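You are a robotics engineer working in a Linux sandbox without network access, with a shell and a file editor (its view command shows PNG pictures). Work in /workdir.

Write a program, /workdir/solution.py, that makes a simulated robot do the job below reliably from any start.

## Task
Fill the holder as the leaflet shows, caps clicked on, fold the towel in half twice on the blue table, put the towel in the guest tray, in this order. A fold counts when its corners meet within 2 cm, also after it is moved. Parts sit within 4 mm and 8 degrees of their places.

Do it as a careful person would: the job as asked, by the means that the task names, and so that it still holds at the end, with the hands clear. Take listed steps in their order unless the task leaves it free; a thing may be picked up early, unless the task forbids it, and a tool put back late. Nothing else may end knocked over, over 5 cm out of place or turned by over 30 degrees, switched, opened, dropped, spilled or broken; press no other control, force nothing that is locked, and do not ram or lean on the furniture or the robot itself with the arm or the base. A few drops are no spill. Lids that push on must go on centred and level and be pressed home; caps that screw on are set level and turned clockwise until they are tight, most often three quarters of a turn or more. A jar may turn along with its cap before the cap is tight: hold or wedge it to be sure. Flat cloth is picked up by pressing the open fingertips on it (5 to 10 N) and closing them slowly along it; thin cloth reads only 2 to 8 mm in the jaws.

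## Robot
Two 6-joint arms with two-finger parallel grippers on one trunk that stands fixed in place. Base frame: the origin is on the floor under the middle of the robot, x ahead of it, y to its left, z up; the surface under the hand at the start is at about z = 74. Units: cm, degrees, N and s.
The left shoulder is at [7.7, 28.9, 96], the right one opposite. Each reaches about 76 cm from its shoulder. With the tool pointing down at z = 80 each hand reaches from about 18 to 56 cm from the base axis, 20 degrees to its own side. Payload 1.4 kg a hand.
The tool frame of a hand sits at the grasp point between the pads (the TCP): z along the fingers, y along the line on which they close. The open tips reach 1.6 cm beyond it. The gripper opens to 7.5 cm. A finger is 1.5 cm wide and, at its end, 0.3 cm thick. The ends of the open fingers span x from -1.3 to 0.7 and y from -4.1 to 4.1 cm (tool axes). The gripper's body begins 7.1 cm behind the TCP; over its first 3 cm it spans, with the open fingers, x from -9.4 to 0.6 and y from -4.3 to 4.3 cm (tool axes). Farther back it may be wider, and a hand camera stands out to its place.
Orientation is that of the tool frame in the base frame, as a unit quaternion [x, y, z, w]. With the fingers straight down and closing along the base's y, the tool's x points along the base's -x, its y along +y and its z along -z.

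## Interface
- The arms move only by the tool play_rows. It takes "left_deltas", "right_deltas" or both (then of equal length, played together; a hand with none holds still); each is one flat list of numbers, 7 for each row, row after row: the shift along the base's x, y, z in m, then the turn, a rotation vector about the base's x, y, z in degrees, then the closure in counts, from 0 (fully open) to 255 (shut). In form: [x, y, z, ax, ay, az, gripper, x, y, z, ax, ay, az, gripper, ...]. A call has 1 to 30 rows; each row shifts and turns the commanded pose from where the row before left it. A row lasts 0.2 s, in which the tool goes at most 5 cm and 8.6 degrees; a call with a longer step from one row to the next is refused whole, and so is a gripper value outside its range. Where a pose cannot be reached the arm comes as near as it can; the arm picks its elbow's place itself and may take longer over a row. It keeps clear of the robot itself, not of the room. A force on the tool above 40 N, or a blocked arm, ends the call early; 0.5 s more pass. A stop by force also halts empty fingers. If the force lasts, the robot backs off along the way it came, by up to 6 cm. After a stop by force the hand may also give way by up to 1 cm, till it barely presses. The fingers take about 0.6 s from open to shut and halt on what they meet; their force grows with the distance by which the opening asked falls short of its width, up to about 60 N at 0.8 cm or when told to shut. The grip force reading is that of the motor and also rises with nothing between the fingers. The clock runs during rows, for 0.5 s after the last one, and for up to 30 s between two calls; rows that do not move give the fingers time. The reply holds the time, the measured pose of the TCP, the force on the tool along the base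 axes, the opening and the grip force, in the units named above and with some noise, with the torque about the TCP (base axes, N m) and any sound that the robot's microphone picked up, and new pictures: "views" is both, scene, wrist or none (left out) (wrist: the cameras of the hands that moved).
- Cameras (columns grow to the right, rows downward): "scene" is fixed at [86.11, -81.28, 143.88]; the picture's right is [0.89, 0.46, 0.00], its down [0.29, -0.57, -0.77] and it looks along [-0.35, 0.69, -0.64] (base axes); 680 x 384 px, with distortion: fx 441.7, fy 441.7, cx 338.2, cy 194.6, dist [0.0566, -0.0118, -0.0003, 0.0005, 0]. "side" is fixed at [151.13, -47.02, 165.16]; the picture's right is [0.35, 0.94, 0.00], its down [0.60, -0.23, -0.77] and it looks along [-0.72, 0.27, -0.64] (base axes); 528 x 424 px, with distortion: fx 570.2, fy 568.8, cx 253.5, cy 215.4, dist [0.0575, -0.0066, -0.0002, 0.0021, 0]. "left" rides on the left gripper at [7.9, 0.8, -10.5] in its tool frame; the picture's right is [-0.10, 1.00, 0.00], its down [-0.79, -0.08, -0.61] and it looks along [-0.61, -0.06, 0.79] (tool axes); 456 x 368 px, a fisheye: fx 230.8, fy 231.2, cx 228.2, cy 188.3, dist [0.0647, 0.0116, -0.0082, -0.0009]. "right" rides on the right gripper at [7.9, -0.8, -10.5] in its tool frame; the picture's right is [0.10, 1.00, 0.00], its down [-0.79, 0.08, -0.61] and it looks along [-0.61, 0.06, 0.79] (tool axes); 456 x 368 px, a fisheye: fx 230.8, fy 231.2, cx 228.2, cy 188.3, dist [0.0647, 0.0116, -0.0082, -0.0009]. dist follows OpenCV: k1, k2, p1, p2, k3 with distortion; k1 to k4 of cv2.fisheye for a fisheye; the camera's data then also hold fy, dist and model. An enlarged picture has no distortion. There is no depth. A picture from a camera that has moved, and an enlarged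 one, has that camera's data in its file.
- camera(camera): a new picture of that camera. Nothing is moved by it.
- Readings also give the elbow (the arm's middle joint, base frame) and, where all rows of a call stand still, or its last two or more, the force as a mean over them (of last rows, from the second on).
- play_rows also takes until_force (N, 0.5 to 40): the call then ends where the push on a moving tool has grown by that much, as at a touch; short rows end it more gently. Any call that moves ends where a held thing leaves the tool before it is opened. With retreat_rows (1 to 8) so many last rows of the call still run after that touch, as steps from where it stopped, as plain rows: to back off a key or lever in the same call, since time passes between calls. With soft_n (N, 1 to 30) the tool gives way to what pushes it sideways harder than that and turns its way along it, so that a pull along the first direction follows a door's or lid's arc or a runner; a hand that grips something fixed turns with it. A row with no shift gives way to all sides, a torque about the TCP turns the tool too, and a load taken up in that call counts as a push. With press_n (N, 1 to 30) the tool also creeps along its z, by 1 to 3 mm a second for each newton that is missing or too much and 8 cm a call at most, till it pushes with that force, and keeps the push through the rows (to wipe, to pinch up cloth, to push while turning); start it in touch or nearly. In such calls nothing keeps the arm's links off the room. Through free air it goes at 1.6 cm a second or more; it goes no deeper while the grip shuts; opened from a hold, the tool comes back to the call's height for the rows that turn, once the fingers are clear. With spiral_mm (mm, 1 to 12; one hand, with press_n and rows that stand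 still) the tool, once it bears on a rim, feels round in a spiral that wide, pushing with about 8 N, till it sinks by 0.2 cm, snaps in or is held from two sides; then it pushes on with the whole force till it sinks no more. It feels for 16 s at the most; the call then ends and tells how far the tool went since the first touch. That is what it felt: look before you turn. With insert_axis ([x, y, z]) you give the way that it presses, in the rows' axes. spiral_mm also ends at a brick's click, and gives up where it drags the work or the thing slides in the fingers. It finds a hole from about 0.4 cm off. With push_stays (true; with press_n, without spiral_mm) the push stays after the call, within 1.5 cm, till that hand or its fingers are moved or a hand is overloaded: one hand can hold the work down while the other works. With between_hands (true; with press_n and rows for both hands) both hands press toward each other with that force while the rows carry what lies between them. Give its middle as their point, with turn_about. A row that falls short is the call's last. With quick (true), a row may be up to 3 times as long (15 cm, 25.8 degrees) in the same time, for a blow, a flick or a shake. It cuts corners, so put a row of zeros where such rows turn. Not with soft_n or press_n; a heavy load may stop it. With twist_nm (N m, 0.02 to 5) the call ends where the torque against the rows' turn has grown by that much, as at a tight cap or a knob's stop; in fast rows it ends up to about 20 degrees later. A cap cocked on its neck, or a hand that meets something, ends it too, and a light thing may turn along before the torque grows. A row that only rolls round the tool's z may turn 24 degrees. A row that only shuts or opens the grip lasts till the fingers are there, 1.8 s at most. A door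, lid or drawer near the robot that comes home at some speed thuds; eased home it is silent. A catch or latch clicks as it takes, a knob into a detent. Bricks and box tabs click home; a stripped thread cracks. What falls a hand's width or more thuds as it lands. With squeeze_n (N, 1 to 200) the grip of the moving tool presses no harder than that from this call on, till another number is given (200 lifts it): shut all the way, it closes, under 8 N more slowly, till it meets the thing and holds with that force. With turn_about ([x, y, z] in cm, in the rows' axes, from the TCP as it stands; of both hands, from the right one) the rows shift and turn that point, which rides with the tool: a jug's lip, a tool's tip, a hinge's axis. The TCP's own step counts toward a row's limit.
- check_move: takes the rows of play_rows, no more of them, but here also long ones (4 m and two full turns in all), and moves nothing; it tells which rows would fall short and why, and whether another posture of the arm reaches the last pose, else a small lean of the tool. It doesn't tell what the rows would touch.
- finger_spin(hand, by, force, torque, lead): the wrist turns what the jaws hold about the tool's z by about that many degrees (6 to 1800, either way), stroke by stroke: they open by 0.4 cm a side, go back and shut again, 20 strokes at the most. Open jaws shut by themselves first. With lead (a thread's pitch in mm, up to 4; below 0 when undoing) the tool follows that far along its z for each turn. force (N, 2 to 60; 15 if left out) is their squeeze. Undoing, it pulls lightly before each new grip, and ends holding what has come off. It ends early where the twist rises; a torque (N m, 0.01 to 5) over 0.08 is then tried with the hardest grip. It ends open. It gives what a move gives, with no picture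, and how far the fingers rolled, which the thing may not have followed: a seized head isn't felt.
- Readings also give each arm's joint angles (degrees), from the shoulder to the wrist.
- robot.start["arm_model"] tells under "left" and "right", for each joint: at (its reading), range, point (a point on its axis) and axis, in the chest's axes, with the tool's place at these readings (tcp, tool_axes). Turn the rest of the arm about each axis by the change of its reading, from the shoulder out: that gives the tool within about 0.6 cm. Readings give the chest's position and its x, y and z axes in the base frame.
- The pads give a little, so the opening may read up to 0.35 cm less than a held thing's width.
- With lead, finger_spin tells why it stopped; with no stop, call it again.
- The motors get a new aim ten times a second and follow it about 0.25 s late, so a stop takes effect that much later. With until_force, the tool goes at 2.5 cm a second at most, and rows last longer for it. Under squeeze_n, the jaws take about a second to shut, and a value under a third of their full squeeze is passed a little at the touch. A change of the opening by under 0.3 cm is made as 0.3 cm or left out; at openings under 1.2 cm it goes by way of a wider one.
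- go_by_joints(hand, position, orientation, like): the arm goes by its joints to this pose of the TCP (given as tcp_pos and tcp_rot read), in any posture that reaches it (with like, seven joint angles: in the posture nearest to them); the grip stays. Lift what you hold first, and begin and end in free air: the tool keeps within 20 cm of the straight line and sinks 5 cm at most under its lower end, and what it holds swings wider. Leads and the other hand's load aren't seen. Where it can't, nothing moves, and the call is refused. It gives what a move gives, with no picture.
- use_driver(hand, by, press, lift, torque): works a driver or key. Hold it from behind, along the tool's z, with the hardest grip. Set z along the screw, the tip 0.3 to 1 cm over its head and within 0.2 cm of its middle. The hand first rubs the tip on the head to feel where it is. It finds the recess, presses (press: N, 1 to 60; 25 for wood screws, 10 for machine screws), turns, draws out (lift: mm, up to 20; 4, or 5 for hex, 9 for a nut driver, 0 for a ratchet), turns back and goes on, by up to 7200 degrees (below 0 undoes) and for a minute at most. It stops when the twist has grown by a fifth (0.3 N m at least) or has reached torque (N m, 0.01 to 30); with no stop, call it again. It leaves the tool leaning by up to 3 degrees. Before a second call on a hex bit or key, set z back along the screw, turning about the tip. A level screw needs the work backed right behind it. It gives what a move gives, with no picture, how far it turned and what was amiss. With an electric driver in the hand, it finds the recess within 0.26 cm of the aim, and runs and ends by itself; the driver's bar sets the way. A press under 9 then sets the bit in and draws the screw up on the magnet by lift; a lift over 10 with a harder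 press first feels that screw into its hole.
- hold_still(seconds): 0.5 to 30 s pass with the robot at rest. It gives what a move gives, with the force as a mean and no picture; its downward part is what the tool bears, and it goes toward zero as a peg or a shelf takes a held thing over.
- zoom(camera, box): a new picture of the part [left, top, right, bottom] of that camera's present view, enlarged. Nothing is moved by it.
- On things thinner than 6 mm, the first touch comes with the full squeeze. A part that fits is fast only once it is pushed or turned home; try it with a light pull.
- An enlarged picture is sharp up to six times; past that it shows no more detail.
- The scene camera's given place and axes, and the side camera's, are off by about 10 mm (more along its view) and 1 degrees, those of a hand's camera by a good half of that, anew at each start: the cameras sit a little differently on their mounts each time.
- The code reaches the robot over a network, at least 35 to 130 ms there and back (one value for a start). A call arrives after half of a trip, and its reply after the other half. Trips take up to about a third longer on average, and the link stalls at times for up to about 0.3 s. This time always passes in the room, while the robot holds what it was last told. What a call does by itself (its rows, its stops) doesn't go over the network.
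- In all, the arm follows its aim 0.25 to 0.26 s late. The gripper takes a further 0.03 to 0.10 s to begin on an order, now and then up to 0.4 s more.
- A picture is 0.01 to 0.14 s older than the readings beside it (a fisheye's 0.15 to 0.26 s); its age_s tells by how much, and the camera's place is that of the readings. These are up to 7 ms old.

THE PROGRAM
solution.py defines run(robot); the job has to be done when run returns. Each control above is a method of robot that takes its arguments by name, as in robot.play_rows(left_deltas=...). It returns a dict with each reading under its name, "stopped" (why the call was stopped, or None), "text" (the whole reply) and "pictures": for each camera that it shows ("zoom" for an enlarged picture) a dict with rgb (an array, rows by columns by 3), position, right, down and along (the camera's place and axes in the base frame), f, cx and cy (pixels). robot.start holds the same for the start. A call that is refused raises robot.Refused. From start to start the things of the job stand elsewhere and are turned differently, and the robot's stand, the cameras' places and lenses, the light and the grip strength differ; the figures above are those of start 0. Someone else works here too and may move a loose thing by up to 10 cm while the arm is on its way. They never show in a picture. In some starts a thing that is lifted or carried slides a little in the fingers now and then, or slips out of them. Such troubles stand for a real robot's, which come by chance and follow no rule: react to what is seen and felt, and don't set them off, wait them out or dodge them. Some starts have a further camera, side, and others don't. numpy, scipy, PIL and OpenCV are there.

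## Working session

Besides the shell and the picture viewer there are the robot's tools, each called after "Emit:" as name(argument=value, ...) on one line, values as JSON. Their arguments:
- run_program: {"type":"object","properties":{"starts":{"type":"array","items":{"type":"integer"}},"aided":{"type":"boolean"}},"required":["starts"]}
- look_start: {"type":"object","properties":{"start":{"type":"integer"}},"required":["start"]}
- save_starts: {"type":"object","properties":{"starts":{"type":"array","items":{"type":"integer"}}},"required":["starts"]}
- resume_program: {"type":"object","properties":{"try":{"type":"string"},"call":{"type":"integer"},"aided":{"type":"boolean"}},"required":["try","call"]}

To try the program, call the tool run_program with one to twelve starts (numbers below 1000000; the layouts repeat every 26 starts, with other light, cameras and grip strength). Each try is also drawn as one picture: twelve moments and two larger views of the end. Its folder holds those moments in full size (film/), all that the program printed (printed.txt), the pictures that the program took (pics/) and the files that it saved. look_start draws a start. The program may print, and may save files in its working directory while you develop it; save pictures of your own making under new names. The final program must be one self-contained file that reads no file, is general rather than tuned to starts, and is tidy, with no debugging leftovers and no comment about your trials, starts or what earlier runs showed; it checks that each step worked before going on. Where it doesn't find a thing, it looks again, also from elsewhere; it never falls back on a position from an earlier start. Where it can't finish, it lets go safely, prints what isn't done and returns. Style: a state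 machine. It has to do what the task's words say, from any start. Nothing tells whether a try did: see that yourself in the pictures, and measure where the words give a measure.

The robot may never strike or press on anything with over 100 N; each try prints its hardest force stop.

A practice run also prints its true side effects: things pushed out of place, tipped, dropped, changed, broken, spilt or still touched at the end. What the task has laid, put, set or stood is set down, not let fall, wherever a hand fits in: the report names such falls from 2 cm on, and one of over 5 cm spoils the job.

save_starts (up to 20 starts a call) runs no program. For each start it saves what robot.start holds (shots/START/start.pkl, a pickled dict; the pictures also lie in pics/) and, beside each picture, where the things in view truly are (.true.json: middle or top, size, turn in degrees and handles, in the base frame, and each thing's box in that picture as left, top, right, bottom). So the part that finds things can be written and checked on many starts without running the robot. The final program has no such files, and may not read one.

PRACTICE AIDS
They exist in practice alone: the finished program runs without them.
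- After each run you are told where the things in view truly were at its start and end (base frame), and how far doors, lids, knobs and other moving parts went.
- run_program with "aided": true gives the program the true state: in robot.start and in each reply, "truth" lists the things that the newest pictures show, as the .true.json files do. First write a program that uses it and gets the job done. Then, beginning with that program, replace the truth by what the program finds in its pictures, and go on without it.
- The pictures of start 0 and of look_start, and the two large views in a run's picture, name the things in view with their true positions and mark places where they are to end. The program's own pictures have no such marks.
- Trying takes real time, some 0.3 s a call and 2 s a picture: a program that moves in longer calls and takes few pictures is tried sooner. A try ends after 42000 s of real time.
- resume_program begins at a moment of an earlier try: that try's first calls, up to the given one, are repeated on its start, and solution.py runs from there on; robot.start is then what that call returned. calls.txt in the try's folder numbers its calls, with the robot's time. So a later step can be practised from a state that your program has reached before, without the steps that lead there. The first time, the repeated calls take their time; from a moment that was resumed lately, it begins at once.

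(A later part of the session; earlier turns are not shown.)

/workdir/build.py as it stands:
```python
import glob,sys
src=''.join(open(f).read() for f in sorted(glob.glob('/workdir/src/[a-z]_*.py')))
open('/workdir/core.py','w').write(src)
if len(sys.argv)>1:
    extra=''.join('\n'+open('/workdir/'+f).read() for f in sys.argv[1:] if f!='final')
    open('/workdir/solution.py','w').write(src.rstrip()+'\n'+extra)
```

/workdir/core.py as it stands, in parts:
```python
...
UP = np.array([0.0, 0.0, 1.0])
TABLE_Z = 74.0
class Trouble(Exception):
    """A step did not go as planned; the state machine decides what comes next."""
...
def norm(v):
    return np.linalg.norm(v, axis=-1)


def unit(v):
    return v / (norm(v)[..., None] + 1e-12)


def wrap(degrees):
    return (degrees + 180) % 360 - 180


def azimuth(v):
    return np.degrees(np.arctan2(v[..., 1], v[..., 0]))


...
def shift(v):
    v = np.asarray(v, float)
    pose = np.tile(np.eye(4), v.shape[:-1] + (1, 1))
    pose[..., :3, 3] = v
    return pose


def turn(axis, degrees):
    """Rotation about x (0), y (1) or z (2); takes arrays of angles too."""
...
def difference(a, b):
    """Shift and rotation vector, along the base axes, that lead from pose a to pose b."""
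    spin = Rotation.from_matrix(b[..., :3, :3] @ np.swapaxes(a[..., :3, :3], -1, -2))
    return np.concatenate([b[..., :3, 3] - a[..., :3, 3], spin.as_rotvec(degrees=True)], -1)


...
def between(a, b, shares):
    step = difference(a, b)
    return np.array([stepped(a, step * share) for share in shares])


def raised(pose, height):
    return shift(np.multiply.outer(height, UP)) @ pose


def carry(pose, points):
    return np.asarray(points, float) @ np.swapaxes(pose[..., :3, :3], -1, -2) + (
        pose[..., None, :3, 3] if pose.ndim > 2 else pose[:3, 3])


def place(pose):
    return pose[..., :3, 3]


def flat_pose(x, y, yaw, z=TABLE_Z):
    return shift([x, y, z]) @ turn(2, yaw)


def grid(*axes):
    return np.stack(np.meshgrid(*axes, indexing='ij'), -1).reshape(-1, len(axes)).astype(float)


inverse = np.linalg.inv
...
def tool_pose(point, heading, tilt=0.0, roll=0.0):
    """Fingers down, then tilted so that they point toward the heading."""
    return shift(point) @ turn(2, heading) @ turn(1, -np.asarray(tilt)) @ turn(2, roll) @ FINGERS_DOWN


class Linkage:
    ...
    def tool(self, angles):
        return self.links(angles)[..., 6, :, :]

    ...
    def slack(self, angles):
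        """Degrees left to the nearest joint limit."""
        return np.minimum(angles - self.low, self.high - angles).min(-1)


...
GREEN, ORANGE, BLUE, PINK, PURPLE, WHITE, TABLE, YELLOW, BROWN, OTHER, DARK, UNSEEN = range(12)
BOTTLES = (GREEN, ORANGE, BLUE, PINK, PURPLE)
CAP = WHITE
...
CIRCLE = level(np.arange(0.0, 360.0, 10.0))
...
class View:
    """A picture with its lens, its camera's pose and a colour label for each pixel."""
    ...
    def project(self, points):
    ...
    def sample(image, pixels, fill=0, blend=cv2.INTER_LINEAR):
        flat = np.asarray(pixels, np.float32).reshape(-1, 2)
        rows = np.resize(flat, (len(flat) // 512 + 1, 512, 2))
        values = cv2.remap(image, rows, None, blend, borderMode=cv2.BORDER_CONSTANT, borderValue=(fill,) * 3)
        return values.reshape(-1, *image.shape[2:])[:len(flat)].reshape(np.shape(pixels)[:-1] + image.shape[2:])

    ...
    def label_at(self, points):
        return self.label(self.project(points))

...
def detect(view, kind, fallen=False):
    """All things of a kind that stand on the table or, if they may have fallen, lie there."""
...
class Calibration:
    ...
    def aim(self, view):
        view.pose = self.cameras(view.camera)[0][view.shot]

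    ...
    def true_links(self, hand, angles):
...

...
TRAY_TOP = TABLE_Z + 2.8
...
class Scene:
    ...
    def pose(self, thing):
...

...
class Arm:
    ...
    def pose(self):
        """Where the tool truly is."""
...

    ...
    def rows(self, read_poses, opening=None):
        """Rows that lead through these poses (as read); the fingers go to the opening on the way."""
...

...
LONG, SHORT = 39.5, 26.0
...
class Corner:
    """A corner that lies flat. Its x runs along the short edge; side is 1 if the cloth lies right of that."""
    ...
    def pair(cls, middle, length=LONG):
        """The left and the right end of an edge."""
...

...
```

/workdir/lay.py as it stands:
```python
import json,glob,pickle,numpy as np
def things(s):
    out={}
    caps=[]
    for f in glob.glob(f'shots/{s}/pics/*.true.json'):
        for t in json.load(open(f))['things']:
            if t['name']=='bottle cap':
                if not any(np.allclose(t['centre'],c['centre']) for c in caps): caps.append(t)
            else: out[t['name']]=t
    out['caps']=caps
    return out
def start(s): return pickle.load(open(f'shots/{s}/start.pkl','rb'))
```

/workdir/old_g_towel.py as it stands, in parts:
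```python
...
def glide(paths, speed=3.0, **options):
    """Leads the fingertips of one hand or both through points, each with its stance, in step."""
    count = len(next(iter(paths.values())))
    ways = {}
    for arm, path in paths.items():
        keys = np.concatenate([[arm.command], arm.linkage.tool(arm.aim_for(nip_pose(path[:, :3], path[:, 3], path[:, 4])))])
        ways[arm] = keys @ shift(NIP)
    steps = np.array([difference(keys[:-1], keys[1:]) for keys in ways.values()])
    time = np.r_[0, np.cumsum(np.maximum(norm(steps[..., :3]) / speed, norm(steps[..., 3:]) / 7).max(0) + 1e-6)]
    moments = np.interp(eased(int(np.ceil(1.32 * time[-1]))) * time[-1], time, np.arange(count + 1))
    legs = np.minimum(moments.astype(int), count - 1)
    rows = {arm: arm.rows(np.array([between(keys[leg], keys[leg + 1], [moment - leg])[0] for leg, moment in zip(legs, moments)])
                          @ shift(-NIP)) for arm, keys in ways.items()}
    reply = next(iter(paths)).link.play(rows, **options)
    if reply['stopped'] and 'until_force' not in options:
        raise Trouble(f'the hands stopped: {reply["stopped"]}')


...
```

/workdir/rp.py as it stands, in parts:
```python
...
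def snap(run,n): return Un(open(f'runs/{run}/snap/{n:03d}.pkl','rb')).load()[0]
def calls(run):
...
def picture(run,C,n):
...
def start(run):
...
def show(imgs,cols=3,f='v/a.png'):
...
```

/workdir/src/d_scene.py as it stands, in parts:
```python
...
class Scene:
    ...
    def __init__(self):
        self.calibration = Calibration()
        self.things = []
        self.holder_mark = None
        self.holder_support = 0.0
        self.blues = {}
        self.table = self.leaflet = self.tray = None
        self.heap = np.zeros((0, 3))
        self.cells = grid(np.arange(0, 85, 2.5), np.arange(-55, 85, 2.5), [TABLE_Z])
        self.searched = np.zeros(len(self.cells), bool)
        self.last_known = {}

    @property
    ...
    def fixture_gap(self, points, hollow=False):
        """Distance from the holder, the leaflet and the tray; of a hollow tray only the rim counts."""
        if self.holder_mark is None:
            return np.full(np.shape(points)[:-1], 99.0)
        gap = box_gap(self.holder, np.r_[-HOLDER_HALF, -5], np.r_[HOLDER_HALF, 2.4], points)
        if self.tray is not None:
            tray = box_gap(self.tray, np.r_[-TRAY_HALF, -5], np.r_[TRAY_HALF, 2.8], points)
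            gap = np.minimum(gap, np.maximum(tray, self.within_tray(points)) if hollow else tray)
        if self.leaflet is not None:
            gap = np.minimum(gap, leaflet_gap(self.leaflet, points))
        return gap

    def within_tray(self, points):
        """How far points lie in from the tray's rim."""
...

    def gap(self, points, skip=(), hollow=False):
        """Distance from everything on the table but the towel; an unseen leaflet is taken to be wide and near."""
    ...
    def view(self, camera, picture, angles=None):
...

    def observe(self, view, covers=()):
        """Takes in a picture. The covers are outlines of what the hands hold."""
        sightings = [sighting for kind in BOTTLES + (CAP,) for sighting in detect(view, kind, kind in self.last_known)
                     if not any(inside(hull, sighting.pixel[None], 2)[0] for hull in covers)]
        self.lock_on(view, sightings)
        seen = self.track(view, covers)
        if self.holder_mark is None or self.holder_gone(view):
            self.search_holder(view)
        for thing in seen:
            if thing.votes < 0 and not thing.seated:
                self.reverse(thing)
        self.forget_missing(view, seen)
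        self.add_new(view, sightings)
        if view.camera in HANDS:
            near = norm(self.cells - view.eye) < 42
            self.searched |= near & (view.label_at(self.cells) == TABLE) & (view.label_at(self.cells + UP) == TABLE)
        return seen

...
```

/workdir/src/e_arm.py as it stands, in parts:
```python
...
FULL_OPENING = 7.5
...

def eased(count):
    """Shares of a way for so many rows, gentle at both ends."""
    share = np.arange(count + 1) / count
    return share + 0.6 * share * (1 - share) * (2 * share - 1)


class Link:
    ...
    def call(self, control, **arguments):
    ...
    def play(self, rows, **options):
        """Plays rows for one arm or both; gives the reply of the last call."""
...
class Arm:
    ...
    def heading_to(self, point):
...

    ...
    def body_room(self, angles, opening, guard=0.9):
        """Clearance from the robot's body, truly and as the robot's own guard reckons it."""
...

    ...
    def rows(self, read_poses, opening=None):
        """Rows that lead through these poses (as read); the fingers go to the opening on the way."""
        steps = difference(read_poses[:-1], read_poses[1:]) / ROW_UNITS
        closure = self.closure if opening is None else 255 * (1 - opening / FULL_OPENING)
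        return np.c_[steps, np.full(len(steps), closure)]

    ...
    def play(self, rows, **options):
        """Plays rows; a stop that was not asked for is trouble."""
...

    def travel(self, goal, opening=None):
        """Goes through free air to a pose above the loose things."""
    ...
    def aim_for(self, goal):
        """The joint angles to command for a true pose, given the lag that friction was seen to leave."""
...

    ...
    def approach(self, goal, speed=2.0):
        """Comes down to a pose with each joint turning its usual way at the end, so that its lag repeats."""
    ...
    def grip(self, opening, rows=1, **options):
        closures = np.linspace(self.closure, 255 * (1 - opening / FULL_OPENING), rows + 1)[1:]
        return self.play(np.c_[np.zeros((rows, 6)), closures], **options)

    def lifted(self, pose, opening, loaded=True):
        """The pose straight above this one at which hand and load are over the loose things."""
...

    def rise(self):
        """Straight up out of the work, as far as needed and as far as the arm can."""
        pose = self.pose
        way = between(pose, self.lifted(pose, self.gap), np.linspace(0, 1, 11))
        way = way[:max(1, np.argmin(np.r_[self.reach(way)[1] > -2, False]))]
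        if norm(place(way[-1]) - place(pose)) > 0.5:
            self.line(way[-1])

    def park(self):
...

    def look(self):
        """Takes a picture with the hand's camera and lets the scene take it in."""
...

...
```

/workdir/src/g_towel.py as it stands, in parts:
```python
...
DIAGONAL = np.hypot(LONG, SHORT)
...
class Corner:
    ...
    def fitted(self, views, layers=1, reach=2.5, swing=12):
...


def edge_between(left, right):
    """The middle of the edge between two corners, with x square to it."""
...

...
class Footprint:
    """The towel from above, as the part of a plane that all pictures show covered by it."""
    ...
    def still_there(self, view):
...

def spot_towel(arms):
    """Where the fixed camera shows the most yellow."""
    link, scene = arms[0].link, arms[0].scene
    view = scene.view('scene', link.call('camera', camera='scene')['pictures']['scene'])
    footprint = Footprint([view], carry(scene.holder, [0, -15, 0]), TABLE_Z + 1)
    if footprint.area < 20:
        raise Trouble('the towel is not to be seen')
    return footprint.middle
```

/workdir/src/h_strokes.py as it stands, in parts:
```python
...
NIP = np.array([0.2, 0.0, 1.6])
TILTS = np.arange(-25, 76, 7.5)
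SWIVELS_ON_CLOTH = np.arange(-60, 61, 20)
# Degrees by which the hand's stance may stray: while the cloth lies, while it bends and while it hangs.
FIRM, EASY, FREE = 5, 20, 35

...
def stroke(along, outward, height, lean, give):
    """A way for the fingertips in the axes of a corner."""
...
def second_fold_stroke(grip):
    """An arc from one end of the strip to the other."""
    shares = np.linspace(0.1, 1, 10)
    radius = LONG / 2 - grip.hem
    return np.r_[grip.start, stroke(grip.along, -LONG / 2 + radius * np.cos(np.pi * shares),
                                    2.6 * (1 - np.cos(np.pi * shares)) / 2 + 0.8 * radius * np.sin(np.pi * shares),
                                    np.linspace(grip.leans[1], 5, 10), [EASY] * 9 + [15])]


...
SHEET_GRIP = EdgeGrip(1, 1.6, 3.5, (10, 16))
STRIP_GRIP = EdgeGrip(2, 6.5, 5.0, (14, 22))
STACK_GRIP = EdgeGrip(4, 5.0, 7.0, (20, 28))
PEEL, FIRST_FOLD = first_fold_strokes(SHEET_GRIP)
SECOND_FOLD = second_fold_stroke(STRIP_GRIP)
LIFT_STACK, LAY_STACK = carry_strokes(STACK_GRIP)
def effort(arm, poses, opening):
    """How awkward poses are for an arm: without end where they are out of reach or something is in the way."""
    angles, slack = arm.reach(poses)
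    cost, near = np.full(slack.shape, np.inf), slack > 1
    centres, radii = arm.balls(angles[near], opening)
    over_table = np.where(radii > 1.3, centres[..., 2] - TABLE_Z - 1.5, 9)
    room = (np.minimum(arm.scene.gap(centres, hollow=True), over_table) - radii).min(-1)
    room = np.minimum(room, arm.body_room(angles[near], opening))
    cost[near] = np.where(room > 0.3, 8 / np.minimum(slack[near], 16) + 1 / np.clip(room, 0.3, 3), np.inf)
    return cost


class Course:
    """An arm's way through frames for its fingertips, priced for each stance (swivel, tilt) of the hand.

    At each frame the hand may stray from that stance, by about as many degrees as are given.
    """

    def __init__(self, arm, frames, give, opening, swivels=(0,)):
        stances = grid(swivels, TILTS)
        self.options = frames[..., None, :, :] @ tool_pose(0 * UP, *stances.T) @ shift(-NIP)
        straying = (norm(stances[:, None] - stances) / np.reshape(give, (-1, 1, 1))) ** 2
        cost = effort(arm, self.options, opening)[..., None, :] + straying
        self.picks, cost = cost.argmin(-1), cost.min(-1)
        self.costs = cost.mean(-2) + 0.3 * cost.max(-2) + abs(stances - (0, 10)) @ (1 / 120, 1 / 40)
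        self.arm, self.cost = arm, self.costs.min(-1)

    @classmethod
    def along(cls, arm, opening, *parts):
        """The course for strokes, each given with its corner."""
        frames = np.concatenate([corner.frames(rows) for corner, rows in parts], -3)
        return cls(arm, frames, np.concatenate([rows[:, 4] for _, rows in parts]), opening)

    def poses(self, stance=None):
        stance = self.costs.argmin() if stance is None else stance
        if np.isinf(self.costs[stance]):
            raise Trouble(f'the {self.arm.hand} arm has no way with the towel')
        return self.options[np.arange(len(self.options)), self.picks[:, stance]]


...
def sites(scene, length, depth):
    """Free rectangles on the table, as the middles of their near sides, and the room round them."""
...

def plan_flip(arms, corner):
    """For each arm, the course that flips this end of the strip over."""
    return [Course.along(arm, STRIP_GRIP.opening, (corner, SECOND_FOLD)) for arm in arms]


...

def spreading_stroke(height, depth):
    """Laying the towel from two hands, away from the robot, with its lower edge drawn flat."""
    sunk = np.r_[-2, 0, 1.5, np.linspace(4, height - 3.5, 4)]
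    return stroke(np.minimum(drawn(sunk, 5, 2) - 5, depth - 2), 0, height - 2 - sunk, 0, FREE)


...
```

```bash
cd /workdir && python - <<'EOF'
p='/workdir/src/h_strokes.py'; s=open(p).read()
a=s.index("class Course:"); b=s.index("    def poses(self")
s=s[:a]+'''class Course:
    """An arm's way through frames for its fingertips, priced for each stance (swivel, tilt) of the hand.

    At each frame the hand may stray from that stance by about the degrees given, and lean more or less.
    """

    def __init__(self, arm, frames, give, opening, swivels=(0,), leans=(0,)):
        stances, choices = grid(swivels, TILTS), grid(swivels, TILTS, leans)
        holds = turn(0, -choices[:, 2]) @ tool_pose(0 * UP, *choices[:, :2].T) @ shift(-NIP)
        self.options = frames[..., None, :, :] @ holds
        straying = (norm(stances[:, None] - choices[:, :2]) / np.reshape(give, (-1, 1, 1))) ** 2 + (choices[:, 2] / 30) ** 2
        cost = effort(arm, self.options, opening)[..., None, :] + straying
        self.picks, cost = cost.argmin(-1), cost.min(-1)
        self.costs = cost.mean(-2) + 0.3 * cost.max(-2) + abs(stances - (0, 10)) @ (1 / 120, 1 / 40)
        self.arm, self.cost = arm, self.costs.min(-1)

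    @classmethod
    def along(cls, arm, opening, *parts, **freedom):
        """The course for strokes, each given with its corner."""
        frames = np.concatenate([corner.frames(rows) for corner, rows in parts], -3)
        return cls(arm, frames, np.concatenate([rows[:, 4] for _, rows in parts]), opening, **freedom)

'''+s[b:]
a=s.index("def plan_flip"); b=s.index("def spreading_stroke")
s=s[:a]+'''class Berth:
    """An arm's ways of laying a stack in the tray: with its corners at either end, and a little askew if need be."""

    def __init__(self, arm, side):
        end, skew, aside, along = grid([0, 180], [0, -10, 10], [0, -1.2, 1.2], [0, -1.5, 1.5]).T
        frames = (arm.scene.tray @ turn(2, end) @ shift(np.c_[aside, along, 0 * end]) @ turn(2, skew)
                  @ shift([-SHORT / 4 - 0.7, side * LONG / 4, 0]))
        fits = skew * aside == 0
        self.courses = [Course.along(arm, 4, (Corner(frame, side), LAY_STACK), leans=side * LEANS) for frame in frames[fits]]
        costs = np.array([course.costs for course in self.courses]) + (abs(skew) / 8 + abs(aside) / 2 + abs(along) / 3)[fits, None]
        self.picks, self.costs = costs.argmin(0), costs.min(0)

    def poses(self, stance):
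        return self.courses[self.picks[stance]].poses(stance)


def folding_site(arms):
    """Where the strip's open side should lie so that all that follows is in reach, and the side of its flap."""
    frames, room = sites(arms[0].scene, LONG + 2, SHORT / 2 + 0.5)
    first = 12 / np.minimum(room, 6) + sum(Course.along(arm, SHEET_GRIP.opening, (corner, FIRST_FOLD[[0, 7, -1]])).cost
                                           for arm, corner in zip(arms, Corner.pair(frames)))
    frames, first = frames[np.isfinite(first)], first[np.isfinite(first)]
    ends, plans = Corner.pair(frames), []
    for flap, end in (ends, ends[::-1]):
        berths = {arm: Berth(arm, end.side).costs for arm in arms}
        carries = [(Course.along(arm, STACK_GRIP.opening, (end, LIFT_STACK[[1, -1]])).costs + berth).min(-1)
                   for arm, berth in berths.items() if np.isfinite(berth).any()]
        cost = first + np.min(carries, 0, initial=np.inf)
        for index in np.argsort(cost)[:min(40, np.isfinite(cost).sum())]:
            flip = (Corner(flap.pose[index], flap.side), SECOND_FOLD[[1, 3, 6, 9, -1]])
            second = min(Course.along(arm, STRIP_GRIP.opening, flip).cost for arm in arms)
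            plans.append((cost[index] + second, index, flap.side))
    cost, index, side = min(plans, default=(np.inf, 0, 0))
    if np.isinf(cost):
        raise Trouble('there is no place to fold the towel')
    return frames[index], side


'''+s[b:]
s=s.replace("SWIVELS_ON_CLOTH = np.arange(-60, 61, 20)\n","SWIVELS_ON_CLOTH = np.arange(-60, 61, 20)\nLEANS = np.array([-20, -10, 0, 12, 24, 36, 48])\n")
open(p,'w').write(s)
p='/workdir/mj.py'; s=open(p).read()
s=s[:s.index("    try:\n        F=")]+'''    try:
        F,sd=folding_site(arms); t1=time.time(); cs=Corner.pair(F); c1=[Course.along(a,3.5,(c,FIRST_FOLD)) for a,c in zip(arms,cs)]; fl,en=cs[::sd]
        print('fold',*f(F),sd,[(round(c.cost,1),TILTS[c.costs.argmin()]) for c in c1],'flip',[round(Course.along(a,5,(fl,SECOND_FOLD)).cost,1) for a in arms],end=' ')
        for a in arms:
            B=Berth(a,-sd); c=Course.along(a,7,(en,LIFT_STACK)).costs+B.costs; k=c.argmin()
            if c[k]<99: print(a.hand[0],round(c[k],1),TILTS[k],B.picks[k],grid(TILTS,LEANS)[B.courses[B.picks[k]].picks[:,k]][[0,1,3,5,7]].T.astype(int).tolist(),end=' ')
        print('%.0fs'%(t1-t0))
    except Trouble as e: print(e,[(a.hand[0],sd,round(Berth(a,sd).costs.min(),1)) for a in arms for sd in(1,-1)])
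'''
open(p,'w').write(s)
EOF
./mjall
```

```text
0 fold [40. -7.] un [ -9.  -25.5] -8 1 [(1.3, 5.0), (1.7, 27.5)] flip [inf, 1.4] r 5.7 35.0 0 [[50, 42, 35, 35, 35], [36, 36, 24, 12, -10]] 3s
1 fold [32. 10.] un [-12. -27.] 0 1 [(1.2, 12.5), (1.1, 12.5)] flip [1.1, inf] l 9.3 50.0 3 [[65, 57, 57, 50, 50], [36, 36, 24, 12, -10]] r 2.4 12.5 0 [[12, 12, 12, 12, 12], [0, 0, 0, 0, -10]] 6s
2 fold [32. 27.] un [ -9. -27.] 0 1 [(1.2, 12.5), (1.4, 20.0)] flip [1.1, inf] l 2.8 12.5 0 [[12, 12, 12, 12, 12], [24, 24, 12, 0, -10]] r 4.6 35.0 15 [[35, 35, 35, 35, 35], [-20, -10, -10, -10, -20]] 5s
3 fold [36.  8.] un [-15.  -28.5] 0 1 [(1.2, 12.5), (1.1, 12.5)] flip [1.3, inf] r 2.7 5.0 0 [[5, 5, 5, 5, 5], [0, 0, 0, 0, -10]] 5s
4 fold [23. 34.] un [-15. -24.] -16 1 [(1.9, 12.5), (2.1, 35.0)] flip [1.1, inf] l 3.9 27.5 0 [[35, 27, 27, 27, 27], [24, 24, 12, 12, -10]] 4s
5 fold [32. 12.] un [-24. -27.] 0 1 [(1.2, 12.5), (1.1, 12.5)] flip [1.1, inf] r 2.4 12.5 0 [[12, 12, 12, 12, 12], [0, 0, 0, 0, -10]] 5s
6 fold [32. 12.] un [-24. -27.] 0 1 [(1.2, 12.5), (1.1, 12.5)] flip [1.1, inf] r 2.5 12.5 0 [[12, 12, 12, 12, 12], [12, 0, 0, 0, -10]] 6s
7 fold [37. 20.] un [-15. -24.] -16 1 [(1.4, 5.0), (2.0, 35.0)] flip [1.1, inf] r 9.8 35.0 13 [[50, 42, 35, 35, 35], [48, 48, 36, 24, -10]] 3s
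8 fold [42. 11.] un [ -9. -27.] 8 1 [(1.8, 35.0), (1.2, 12.5)] flip [1.6, inf] l 5.4 35.0 3 [[35, 35, 35, 35, 35], [36, 24, 12, 0, -20]] r 3.6 -2.5 15 [[5, -2, -2, -2, -2], [-10, -20, 0, 0, -10]] 5s
9 fold [36. 12.] un [ -9.  -28.5] 0 1 [(1.2, 12.5), (1.1, 12.5)] flip [1.1, inf] l 11.8 50.0 3 [[72, 57, 57, 57, 50], [24, 36, 24, 12, 0]] r 2.5 12.5 0 [[12, 12, 12, 12, 12], [0, 0, 0, 0, -10]] 5s
10 fold [32. 10.] un [-12. -27.] 0 1 [(1.2, 12.5), (1.1, 12.5)] flip [1.1, inf] r 2.4 12.5 0 [[12, 12, 12, 12, 12], [0, 0, 0, 0, -10]] 6s
11 fold [39. -2.] un [ -3.  -28.5] 0 1 [(1.5, -2.5), (1.8, 35.0)] flip [inf, 1.5] r 5.9 35.0 1 [[42, 35, 35, 35, 35], [36, 36, 24, 12, -10]] 3s
12 fold [32. 12.] un [-24. -27.] 0 1 [(1.2, 12.5), (1.1, 12.5)] flip [1.1, inf] r 2.5 12.5 0 [[12, 12, 12, 12, 12], [12, 12, 0, 0, -10]] 5s
13 fold [32. 10.] un [-12. -27.] 0 1 [(1.2, 12.5), (1.1, 12.5)] flip [1.1, inf] r 2.4 12.5 0 [[12, 12, 12, 12, 12], [0, 0, 0, 0, -10]] 6s
14 fold [42. -2.] un [ -6.  -25.5] -8 1 [(1.2, 12.5), (1.9, 35.0)] flip [inf, 1.7] r 5.6 35.0 1 [[42, 35, 35, 35, 35], [36, 36, 24, 12, -10]] 3s
15 fold [38. -3.] un [ -3. -24.] 0 1 [(1.5, -2.5), (1.8, 35.0)] flip [inf, 1.5] r 4.9 35.0 0 [[42, 35, 35, 35, 35], [36, 36, 24, 12, -10]] 3s
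16 fold [42. -9.] un [ -6.  -25.5] -8 1 [(1.2, 12.5), (1.8, 35.0)] flip [inf, 1.3] r 7.0 35.0 1 [[42, 35, 35, 35, 35], [48, 48, 36, 12, -10]] 3s
17 fold [37. -4.] un [ -3.  -25.5] -8 1 [(1.5, -2.5), (1.6, 27.5)] flip [inf, 1.6] r 4.8 35.0 0 [[42, 35, 35, 35, 35], [24, 24, 24, 12, -10]] 4s
18 fold [26. 14.] un [ -6.  -22.5] 0 1 [(1.7, -2.5), (1.5, -2.5)] flip [1.1, inf] l 5.4 12.5 0 [[27, 20, 12, 12, 12], [36, 36, 36, 12, 0]] r 3.0 12.5 15 [[20, 12, 12, 12, 12], [-20, -20, -10, -10, -10]] 6s
19 fold [30.  8.] un [-15. -24.] 0 1 [(1.2, 12.5), (1.2, 5.0)] flip [1.1, inf] l 8.4 42.5 3 [[57, 50, 42, 42, 42], [36, 36, 36, 12, 0]] r 2.4 12.5 0 [[12, 12, 12, 12, 12], [0, 0, 0, 0, -10]] 5s
20 fold [32. 10.] un [-12. -27.] 0 1 [(1.2, 12.5), (1.1, 12.5)] flip [1.1, inf] r 2.5 12.5 0 [[12, 12, 12, 12, 12], [12, 12, 0, 0, -10]] 6s
21 fold [30.  8.] un [-15. -24.] 0 1 [(1.2, 12.5), (1.2, 5.0)] flip [1.1, inf] r 2.4 12.5 0 [[12, 12, 12, 12, 12], [0, 0, 0, 0, -10]] 6s
22 fold [25.  7.] un [ -9. -24.] 0 1 [(1.7, -2.5), (1.6, -2.5)] flip [1.2, inf] r 2.7 5.0 0 [[5, 5, 5, 5, 5], [0, 0, 0, 0, -10]] 5s
23 fold [32.  8.] un [ -0. -27.] 0 1 [(1.2, 12.5), (1.1, 12.5)] flip [1.1, inf] r 2.9 5.0 0 [[5, 5, 5, 5, 5], [12, 12, 0, 0, -10]] 5s
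24 fold [25. 10.] un [-12. -24.] 0 1 [(1.7, -2.5), (1.6, -2.5)] flip [1.2, inf] r 3.2 -2.5 0 [[-2, -2, -2, -2, -2], [0, 0, 0, 0, -20]] 5s
25 fold [30.  8.] un [-15. -24.] 0 1 [(1.2, 12.5), (1.2, 5.0)] flip [1.1, inf] r 3.0 5.0 0 [[5, 5, 5, 5, 5], [0, 0, 0, 0, -20]] 5s
```

```bash
cd /workdir && python - <<'EOF'
p='/workdir/src/h_strokes.py'; s=open(p).read()
s=s.replace('''    room = (np.minimum(arm.scene.gap(centres, hollow=True), over_table) - radii).min(-1)
    room = np.minimum(room, arm.body_room(angles[near], opening))
    cost[near] = np.where(room > 0.3, 8 / np.minimum(slack[near], 16) + 1 / np.clip(room, 0.3, 3), np.inf)
''','''    room = (np.minimum(arm.scene.gap(centres, hollow=True), over_table) - radii) * np.where(radii < 0.7, 2.5, 1)
    room = np.minimum(room.min(-1), arm.body_room(angles[near], opening))
    cost[near] = np.where(room > 0.3, 8 / np.minimum(slack[near], 16) + 1 / np.clip(room, 0.3, 3), np.inf)
''')
s=s.replace('''    """An arc from one end of the strip to the other."""
    shares = np.linspace(0.1, 1, 10)
    radius = LONG / 2 - grip.hem
    return np.r_[grip.start, stroke(grip.along, -LONG / 2 + radius * np.cos(np.pi * shares),
                                    2.6 * (1 - np.cos(np.pi * shares)) / 2 + 0.8 * radius * np.sin(np.pi * shares),
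                                    np.linspace(grip.leans[1], 5, 10), [EASY] * 9 + [15])]
''','''    """A look at the strip's other end, the pinch, and an arc to that end."""
    angles, radius = np.radians(np.arange(18, 181, 18)), LONG / 2 - grip.hem + 0.2
    shares = (1 - np.cos(angles)) / 2
    arc = stroke(grip.along + 0.4 * shares, -grip.hem - 2 * radius * shares, 2.6 * shares + 0.8 * radius * np.sin(angles),
                 np.linspace(grip.leans[1], 5, 10), [EASY] * 9 + [15])
    return np.r_[[(1.5, 3 - LONG, 11, 10, EASY)], grip.start, arc]
''').replace("SECOND_FOLD[[1, 3, 6, 9, -1]]","SECOND_FOLD[::2]")
s+='''

def plan_spread(arms, tips, site):
    """Both arms' courses from a pinch at two tips of the towel to where it hangs over the site."""
    left, right = (tip.grip for tip in tips)
    line = flat_pose(*(left + right)[:2] / 2, azimuth(left - right) - 90)
    middles = raised(between(line, site @ shift([-5, 0, 0]), [0, 0, 0.1, 0.3, 0.55, 0.8, 1]), np.array([0.4, 10, 17, 23, 27, 29, 29]))
    return [Course(arm, end.pose, [10, EASY] + [FREE] * 5, 3.5, SWIVELS_ON_CLOTH)
            for arm, end in zip(arms, Corner.pair(middles, norm(left - right) - 1))]


def plan_shake(arm, point, start, end):
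    """One arm's course from a pinch up to where the towel hangs free, and down a slope that lays it out."""
    shares = np.array([0, 0, 0.1, 0.3, 0.65, 1])[:, None]
    points = np.r_[point + (start - point) * shares * (1, 1, 0) + np.outer([0.01, 0.22, 0.45, 0.68, 0.88, 1], (start - point) * UP),
                   np.linspace(start, end, 7)[1:]]
    return Course(arm, shift(points) @ turn(2, arm.heading_to(points)), [10, EASY] + [60] * 10, 3.5, SWIVELS_ON_CLOTH)
'''
open(p,'w').write(s)
p='/workdir/src/d_scene.py'; s=open(p).read()
s=s.replace("gap = np.minimum(gap, np.maximum(tray, self.within_tray(points)) if hollow else tray)","gap = np.minimum(gap, np.hypot(tray.clip(0), self.within_tray(points).clip(0)) if hollow else tray)")
s=s.replace("for kind in BOTTLES + (CAP,) for sighting in detect(","for kind in self.sought for sighting in detect(").replace("        self.last_known = {}\n","        self.sought, self.last_known = BOTTLES + (CAP,), {}\n")
open(p,'w').write(s)
EOF
cat > src/i_folding.py <<'EOF'


# ---------------------------------------------------------------------------------------------
# Handling the towel
# ---------------------------------------------------------------------------------------------

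FLAT = 0.68


def nip_of(arm):
    return place(arm.pose @ shift(NIP))


def holds_cloth(arm):
    return arm.load is None and arm.closure > 250 and arm.gap > 0.08


def sweep(paths, speed=3.0):
    """Leads the fingertips of one hand or both through their poses, in step."""
    ways = {arm: np.concatenate([[arm.command], arm.linkage.tool(arm.aim_for(np.array(poses)))]) @ shift(NIP)
            for arm, poses in paths.items()}
    steps = np.array([difference(way[:-1], way[1:]) for way in ways.values()])
    time = np.r_[0, np.cumsum(np.maximum(norm(steps[..., :3]) / speed, norm(steps[..., 3:]) / 7).max(0) + 1e-6)]
    moments = np.interp(eased(int(np.ceil(1.32 * time[-1]))) * time[-1], time, np.arange(len(time)))
    legs = np.minimum(moments.astype(int), len(time) - 2)
    rows = {arm: arm.rows(np.concatenate([between(way[leg], way[leg + 1], [moment - leg]) for leg, moment in zip(legs, moments)])
                          @ shift(-NIP)) for arm, way in ways.items()}
    reply = next(iter(paths)).link.play(rows)
    if reply['stopped']:
        raise Trouble(f'the hands stopped: {reply["stopped"]}')
    if any(arm.closure > 250 and not holds_cloth(arm) for arm in paths):
        raise Trouble('the towel has slipped from the fingers')


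def nip_cloth(arm, poses, opening):
    """Presses the open fingertips down and closes them slowly while the hand goes through these poses."""
    press = dict(press_n=6, insert_axis=[0, 0, -1])
    arm.grip(opening, 3, squeeze_n=200, **press)
    rows = arm.rows(poses)
    rows[:, 2], rows[:, 6] = 0, np.linspace(arm.closure, closure_for(0.8), len(poses))[1:]
    arm.play(rows, **press)
    arm.play(np.c_[np.zeros((2, 6)), [255, 255]])
    if not holds_cloth(arm):
        raise Trouble('the fingers have missed the towel')


def pinch(arm, pose, footprint):
    """Pinches up a fold of the towel."""
    arm.rise()
    arm.travel(arm.lifted(pose, 3.5), 3.5)
    if not footprint.still_there(arm.look()):
        raise Trouble('the towel has been moved')
    arm.line(raised(pose, 2.5))
    arm.line(raised(pose, 0.3), 0.7)
    nip_cloth(arm, np.array([pose] * 8), 3.5)


def look_at_corner(arm, grip, corner, pose):
    arm.rise()
    arm.travel(pose, grip.opening)
    seen = corner.fitted([arm.look()], grip.layers)
    if seen.score < FLAT - 0.15:
        raise Trouble('a corner of the towel does not lie as it did')
    return seen


def grip_edge(arm, grip, corner, poses):
    """Looks at a corner from the first pose and pinches the hem beside it in the stance of the second."""
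    seen = look_at_corner(arm, grip, corner, poses[0])
    closed = np.linspace(0, grip.opening - 0.8, 11)
    outer_finger = seen.frames(stroke(grip.along, grip.CLEAR - closed, 0, np.linspace(*grip.leans, 11), 0))
    stance = inverse(corner.frames(grip.start)[1]) @ poses[1]
    closing = outer_finger @ shift(np.outer((closed - grip.opening) / 2, [0, seen.side, 0])) @ stance
    arm.line(raised(closing[0], 4))
    arm.approach(raised(closing[0], 1.5))
    arm.line(closing[0], 0.7)
    nip_cloth(arm, closing, grip.opening)
    return seen


def release(arms, opening=3.0):
    """Opens slowly, so that the hem unbends, and goes straight up."""
    arms[0].link.play({arm: np.c_[np.zeros((6, 6)), np.linspace(arm.closure, closure_for(opening), 7)[1:]] for arm in arms})
    for arm in arms:
        arm.rise(1.5)


def stretch(arms):
    """Draws the hands apart till the towel is taut between them, and eases off. Gives their distance."""
    left, right = arms
    way = unit((nip_of(left) - nip_of(right)) * (1, 1, 0))

    def widen(by):
        left.link.play({arm: [np.r_[way * by / 400 * arm.linkage.side, 0, 0, 0, 255]] * 2 for arm in arms})
        return norm(nip_of(left) - nip_of(right))

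    spans = [0, widen(1.5)]
    while spans[-1] - spans[-2] > 0.8 and spans[-1] < DIAGONAL - 3:
        spans.append(widen(1.5))
    if not all(map(holds_cloth, arms)):
        raise Trouble('the towel has slipped from the fingers')
    return spans[-1] - 0.3


def spread_out(courses, footprint, site, depth):
    """Lifts the towel with both hands, draws it taut and lays it out away from the robot."""
    arms = [course.arm for course in courses]
    for course in courses:
        pinch(course.arm, course.poses()[0], footprint)
    sweep({course.arm: course.poses()[1:] for course in courses})
    span = stretch(arms)
    for height in np.arange(np.clip(LONG * SHORT / (span + 3) + 3, 27, 37), 22, -2):
        courses = [Course.along(arm, 3, (end, spreading_stroke(height, depth)), swivels=SWIVELS_ON_CLOTH)
                   for arm, end in zip(arms, Corner.pair(site, span))]
        if all(np.isfinite(course.cost) for course in courses):
            break
    sweep({course.arm: course.poses()[:1] for course in courses})
    sweep({course.arm: course.poses()[1:] for course in courses}, 2.5)
    release(arms)


def shake_out(course, footprint):
    """Lets the towel hang from one hand, which untangles it, and lays it down at full length."""
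    arm, poses = course.arm, course.poses()
    arm.other.park()
    pinch(arm, poses[0], footprint)
    sweep({arm: poses[1:6]}, 4)
    sweep({arm: poses[6:]})
    release([arm])


def fold_lengthwise(courses, corners, site):
    """Hangs the towel from the ends of a long edge, lays half of it down and sets these corners on the lower ones."""
    arms = [course.arm for course in courses]
    for course, corner in zip(courses, corners):
        grip_edge(course.arm, SHEET_GRIP, corner, course.poses())
    sweep({course.arm: course.poses()[2:len(PEEL) + 1] for course in courses})
    sweep({course.arm: course.poses()[len(PEEL) + 1:-3] for course in courses}, 2)
    lower = Corner.pair(site)
    for rows, reach, speed in ((FIRST_FOLD[-3:-1], 6, 1.5), (FIRST_FOLD[-1:], 1.5, 1)):
        lower = [corner.fitted([arm.look()], 1, reach, 20) for arm, corner in zip(arms, lower)]
        if min(corner.score for corner in lower) < FLAT - 0.1 or abs(norm(lower[0].point - lower[1].point) - LONG) > 1.5:
            sweep({course.arm: course.poses()[[-5, -7]] for course in courses})
            raise Trouble('the lower edge of the towel does not lie flat')
        lower = Corner.pair(edge_between(*lower))
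        sweep({course.arm: Course.along(course.arm, 3, (corner, rows)).poses(course.costs.argmin())
               for course, corner in zip(courses, lower)}, speed)
    release(arms)
    return edge_between(*lower)


def fold_across(arms, flap, end):
    """Flips one end of the strip onto the other."""
    course = min((Course.along(arm, STRIP_GRIP.opening, (flap, SECOND_FOLD)) for arm in arms), key=lambda course: course.cost)
    arm, stance, poses = course.arm, course.costs.argmin(), course.poses()
    arm.other.park()
    end = look_at_corner(arm, STRIP_GRIP, end, poses[0])
    flap = grip_edge(arm, STRIP_GRIP, flap, poses[1:])
    arc = SECOND_FOLD[3:]
    from_flap, to_end = flap.frames(arc), Corner(end.pose @ shift([0, flap.side * LONG, 0]), flap.side).frames(arc)
    frames = np.concatenate([between(a, b, [share]) for a, b, share in zip(from_flap, to_end, np.linspace(0, 1, len(arc)))])
    sweep({arm: Course(arm, frames, arc[:, 4], 3).poses(stance)}, 2.5)
    release([arm])


def take_stack(arms, corner):
    """Lifts the folded towel by the end with its corners. Gives the arm and its stance."""
    courses = [Course.along(arm, STACK_GRIP.opening, (corner, LIFT_STACK)) for arm in arms]
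    costs = np.array([course.costs + Berth(course.arm, corner.side).costs for course in courses])
    index, stance = np.unravel_index(costs.argmin(), costs.shape)
    if np.isinf(costs.min()):
        raise Trouble('no arm reaches from the towel to the tray')
    arm, poses = arms[index], courses[index].poses(stance)
    arm.other.park()
    grip_edge(arm, STACK_GRIP, corner, poses)
    sweep({arm: poses[2:]})
    return arm, stance


def lay_stack(arm, side, stance):
    """Swings the hanging stack over the tray and lays it in."""
    scene = arm.scene
    for _ in range(3):
        poses = Berth(arm, side).poses(stance)
        swing = np.linspace(arm.angles, arm.reach(poses[0])[0], 7)[1:]
        sweep({arm: arm.drift @ arm.calibration.true_links(arm.hand, swing)[:, 6]})
        if not scene.tray_moved([arm.look()] + fixed_views(arm.link, scene)):
            break
    sweep({arm: poses[1:]}, 2)
    release([arm], 4.0)


def put_cloth_down(arms):
    """Lowers whatever part of the towel the hands still hold and lets go of it."""
    paths = {}
    for arm in arms:
        way = raised(arm.pose, np.linspace(0, min(0, TABLE_Z + 3 - nip_of(arm)[2]), 12))
        free = np.isfinite(effort(arm, way, 3.5))
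        paths[arm] = way[[np.argmin(np.r_[free[1:], False])]]
    sweep(paths)
    release(arms, 3.5)


EOF
python - <<'EOF'
p='/workdir/src/e_arm.py'; s=open(p).read()
s=s.replace('''def eased(count):''','''def closure_for(opening):
    return 255 * (1 - opening / FULL_OPENING)


def eased(count):''').replace("else 255 * (1 - opening / FULL_OPENING)","else closure_for(opening)").replace("np.linspace(self.closure, 255 * (1 - opening / FULL_OPENING), rows + 1)","np.linspace(self.closure, closure_for(opening), rows + 1)")
s=s.replace("def rise(self):","def rise(self, speed=2.5):").replace("            self.line(way[-1])\n","            self.line(way[-1], speed)\n")
open(p,'w').write(s)
p='/workdir/src/g_towel.py'; s=open(p).read()
a=s.index("def spot_towel")
s=s[:a]+'''def fixed_views(link, scene):
    return [scene.view(camera, link.call('camera', camera=camera)['pictures'][camera])
            for camera in ('side', 'scene') if camera in scene.blues]


def spot_towel(arms):
    """Where the fixed cameras show the towel."""
    link, scene = arms[0].link, arms[0].scene
    footprint = Footprint(fixed_views(link, scene), carry(scene.holder, [0, -15, 0]), TABLE_Z + 1)
    if footprint.area < 20:
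        raise Trouble('the towel is not to be seen')
    return footprint.middle


'''
open(p,'w').write(s)
EOF
cat > p10.py <<'EOF'
from rp import *
ims=[]
for d in sorted(glob.glob('runs/01[78]_*')+glob.glob('runs/023_*')):
    run=d[5:]; s=int(run.split('start')[1]); f=sorted(glob.glob(d+'/snap/*.pkl'))
    if len(f)<1: print(run,'no snap'); continue
    job=snap(run,int(f[-1][-7:-4])); t=lay.things(s%26)['tray']; T=job.scene.tray
    print(run,len(glob.glob(d+'/my/*')),None if T is None else ((place(T)-t['top'])[:2].round(1),round(wrap(2*(azimuth(T[:3,0])-t['yaw']))/2)))
EOF
python build.py; python p10.py; sed -n 75,400p src/f_holder.py | grep -n "^def \|^class "
```

```text
017_start0 no snap
017_start1 no snap
017_start10 no snap
017_start11 no snap
017_start2 no snap
017_start3 no snap
017_start4 no snap
017_start5 no snap
017_start6 no snap
017_start7 no snap
017_start8 no snap
017_start9 no snap
018_start12 no snap
018_start13 no snap
018_start14 no snap
018_start15 no snap
018_start16 no snap
018_start17 no snap
018_start18 no snap
018_start19 no snap
018_start20 no snap
018_start21 no snap
018_start22 no snap
018_start23 no snap
023_start0 75 (array([ 0.3, -0.7]), -1)
023_start11 100 (array([ 0.1, -0.1]), 1)
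023_start16 81 (array([ 0.2, -0.1]), 0)
023_start18 40 (array([-1. , -0.2]), 0)
023_start24 108 (array([-1.4, -0.4]), 2)
023_start25 84 (array([-0.4, -0.3]), -1)
023_start29 79 (array([ 3.2, -0.8]), -87)
023_start38 102 (array([-0.7, -0.7]), 1)
023_start4 64 (array([0.5, 0.1]), 0)
023_start45 75 (array([-0.1, -0.5]), 0)
023_start7 73 (array([ 0.4, -0.1]), 1)
023_start8 75 (array([-0.4,  0.5]), 0)
28:class Carry:
41:def pick_options(arms, thing):
46:def cheapest_carry(thing, picks, target, puts, final=False):
51:def relay(arms, thing, picks, puts=None, attitude=0):
77:def plan_carry(arms, thing, target, bottle):
91:def pick_up(way):
130:def check_load(arm):
145:def let_go(arm, margin=1.0):
150:def load_foot(arm):
154:def bring(way, target):
168:def set_down(way):
181:def feel_round(way, pose_at, rim):
196:def fit_in(way, target, depth):
213:def seat_bottle(way):
222:def press_cap(way, bottle):
```

```bash
cd /workdir && sed -n 160,320p src/f_holder.py; cat >> rp.py <<'EOF'
COL=np.array([(0,200,0),(255,128,0),(0,0,255),(255,100,170),(150,60,220),(255,255,255),(70,100,140),(230,200,30),(120,70,30),(150,150,150),(0,0,0),(60,0,0)],np.uint8)
def survey_views(run,job,last=30):
    S=start(run); C=calls(run); cal=job.scene.calibration; cnt={}; out=[]
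    for cam,p in list(S['pictures'].items())+[picture(run,C,n) for n in C if n<=last and C[n][0]=='camera']:
        v=View(p,job.scene.blues.get(cam)); v.camera=cam; v.shot=cnt[cam]=cnt.get(cam,-1)+1; cal.aim(v); out.append(v)
    return out
def top(v,c,z,r=24,cell=.2):
    ax=np.arange(-r,r,cell); P=grid(ax+c[0],ax+c[1],[z]).reshape(len(ax),len(ax),3)[::-1,::-1]
    return v.sample(v.image,v.project(P)).astype(np.uint8).copy(),COL[v.label_at(P)]
EOF
cat > p10.py <<'EOF'
from rp import *
ims=[]
for run in('023_start29','023_start24'):
    f=sorted(glob.glob(f'runs/{run}/snap/*.pkl')); job=snap(run,int(f[-1][-7:-4])); t=lay.things(int(run.split('start')[1])%26)['tray']
    for v in survey_views(run,job):
        if (v.label_at(t['top']+CIRCLE*8)<DARK).mean()>.5 and v.camera!='left': ims+=top(v,t['top'],TRAY_TOP,22,.25)
show(ims,8)
EOF
python p10.py
```

```text
    if way is None and thing.attitude:
        way = relay(arms, thing, picks) or relay(arms, thing, picks, None, 90)
    return way


def pick_up(way):
    """Comes down on a thing, looking on the way, grips it and lifts it."""
    arm, thing, scene = way.arm, way.thing, way.arm.scene
    opening, planned = width_of(thing.kind) + 2.4, scene.foot(thing)
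    lay, attitude = scene.heading(thing), thing.attitude
    nominal = grasp_on(thing.kind, way.slant)

    def grasp():
        turned = wrap(scene.heading(thing) - lay) * (attitude == 90)
        moved = norm(scene.foot(thing) - planned) > 1.5 or abs(turned) > 20 or thing.attitude != attitude
        if moved or thing not in scene.things:
            raise Trouble(f'the {NAMES[thing.kind]} is not as it was seen before')
        return resting(thing.kind, scene.foot(thing), way.pick[0] + turned, way.pick[1]) @ nominal

    arm.other.park()
    views = [] if in_sight(raised(grasp(), 2.0), planned + UP) else [look_at(arm, planned, novelty=0)]
    arm.travel(arm.lifted(grasp(), opening), opening)
    views.append(arm.look())
    arm.approach(raised(grasp(), 3.5 if attitude == 90 else 2.0))
    views.append(arm.look())
    if not any(view and scene.shows(view, thing) for view in views):
        scene.lose(thing, planned)
    arm.approach(grasp(), 1.0)
    arm.look()
    if norm(arm.miss(grasp())) > 0.25:
        arm.line(grasp())
    arm.grip(0, squeeze_n=45 if thing.kind == CAP else 30)
    if abs(arm.gap - width_of(thing.kind) + 0.15) > 0.5:
        gap = arm.gap
        arm.grip(opening)
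        scene.lose(thing, planned)
        raise Trouble(f'the fingers closed to {gap} cm on the {NAMES[thing.kind]}')
    error = difference(np.eye(4), inverse(arm.pose) @ grasp())
    arm.load, arm.grasp = thing, twist(error * (1, 0, 1, 0, 1, 0)) @ inverse(nominal)
    scene.things.remove(thing)
    arm.rise()
    check_load(arm)


def check_load(arm):
    """Looks whether the held thing is still there and whether it has slid down between the fingers."""
    kind, view = arm.load.kind, arm.look()
    if arm.gap < width_of(kind) - 0.9:
        raise Trouble(f'the {NAMES[kind]} has left the fingers')
    held = arm.pose @ arm.grasp
    freedom = np.c_[[-UP, 0.02 * arm.pose[:3, 1]], np.zeros((2, 3))]
    fits = [fit_outline(view, shape_of(kind), raised(held, -slide), freedom, 0.5) for slide in (0, 0.6, 1.2)]
    pose, quality, spread = max(fits, key=lambda fit: np.linalg.eigvalsh(fit[2])[0])
    slide = held[2, 3] - pose[2, 3]
    plain_to_see = unit(view.eye - place(held))[2] < 0.9 and quality > 0.25 and np.linalg.eigvalsh(spread)[0] > 3
    if plain_to_see and 0.25 < abs(slide) < 1.5:
        arm.grasp = inverse(arm.pose) @ raised(held, -slide)


def let_go(arm, margin=1.0):
    arm.grip(width_of(arm.load.kind) + margin)
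    arm.load = None


def load_foot(arm):
    return place(arm.pose @ arm.grasp)


def bring(way, target):
    """Carries the load over a target, which may change with each look. Gives the pose at an offset from it."""
    arm, planned = way.arm, target()

    def over(offset):
        if norm(target() - planned) > 2:
            raise Trouble('the holder has been moved')
        return resting(arm.load.kind, target() + offset, *way.put) @ inverse(arm.grasp)

    arm.travel(arm.lifted(over(3.5 * UP), arm.gap))
    check_load(arm)
    return over


def set_down(way):
    arm, kind = way.arm, way.thing.kind
    over = bring(way, lambda: way.target)
    arm.approach(over(1.5 * UP))
    arm.line(over(-0.3 * UP), 0.5)
    middle = carry(arm.pose @ arm.grasp, middle_of(kind))
    thing = arm.scene.add(kind, middle, 1.3, 1.0, *way.put)
    thing.failures, thing.votes = way.thing.failures, 1
    let_go(arm, 2.4)
    arm.rise()
    arm.look()


def feel_round(way, pose_at, rim):
    """Bears lightly on the rim and feels round in a growing spiral. Tells whether the load has sunk in."""
    arm, heights = way.arm, []
    arm.line(pose_at(0 * UP), 0.4)
    for stroke in range(7):
        heights.append(load_foot(arm)[2] - rim)
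        if way.snapped or heights[-1] < np.clip(max(heights) - 0.45, -0.65 + 0.1 * (stroke > 0), -0.38):
            return True
        turns = stroke + np.arange(1, 7) / 6
        spiral = level(180 - 270 * turns) * (1, 1.5, 0) * (0.3 + 0.12 * turns[:, None])
        if stroke < 6:
            arm.pass_by([pose_at(offset) for offset in carry(turn(2, way.put[0]), spiral)])
    return False


def fit_in(way, target, depth):
    """Lowers the load into (or over) an opening of this depth. Gives the pose in which it would be home."""
    arm, over = way.arm, bring(way, target)
    for start in carry(turn(2, way.put[0]), STARTS) + depth * UP:
        arm.approach(over(start + 1.5 * UP))
        arm.look()
        arm.approach(over(start + 0.6 * UP), 0.7)
        sunk = feel_round(way, lambda offset: over(start + offset - 1.1 * UP), target()[2] + depth)
        arm.scene.renew_holder(sigma=0.15)
        if sunk:
            arm.line(over((depth - 1) * UP), 0.5)
            return over(0 * UP)
        arm.line(arm.lifted(over(start + 3 * UP), arm.gap))
        check_load(arm)
    raise Trouble(f'the {NAMES[arm.load.kind]} does not go into its place')


def seat_bottle(way):
    arm, scene, kind = way.arm, way.arm.scene, way.thing.kind
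    arm.line(raised(fit_in(way, lambda: scene.hole(kind), HOLDER_TOP - SEAT_Z), -0.1), 0.5)
    scene.add(kind, scene.hole(kind), 2.0, 0.15).seated = True
    let_go(arm)
    arm.rise()
    arm.look()


def press_cap(way, bottle):
    """Sets the cap over the neck and bears down on it, harder and harder, till it snaps."""
    arm, scene = way.arm, way.arm.scene
    fit_in(way, lambda: scene.foot(bottle) + CAP_SEAT * UP, 1.0)
    touching, foot, force = arm.read_pose, load_foot(arm), 0
    while force < 34 and not way.snapped and norm(load_foot(arm) - foot) < 0.5 + 0.065 * force:
        harder = force + (10 if force == 0 else 5)
        arm.push(touching, foot, (force, harder))
        force = harder
    if force:
        arm.push(touching, foot, (force, 0))
    scene.renew_holder()
    if not way.snapped:
        raise Trouble(f'the cap does not snap onto the {NAMES[bottle.kind]}')
    bottle.capped = True
    let_go(arm)
    arm.rise()
    arm.look()
```

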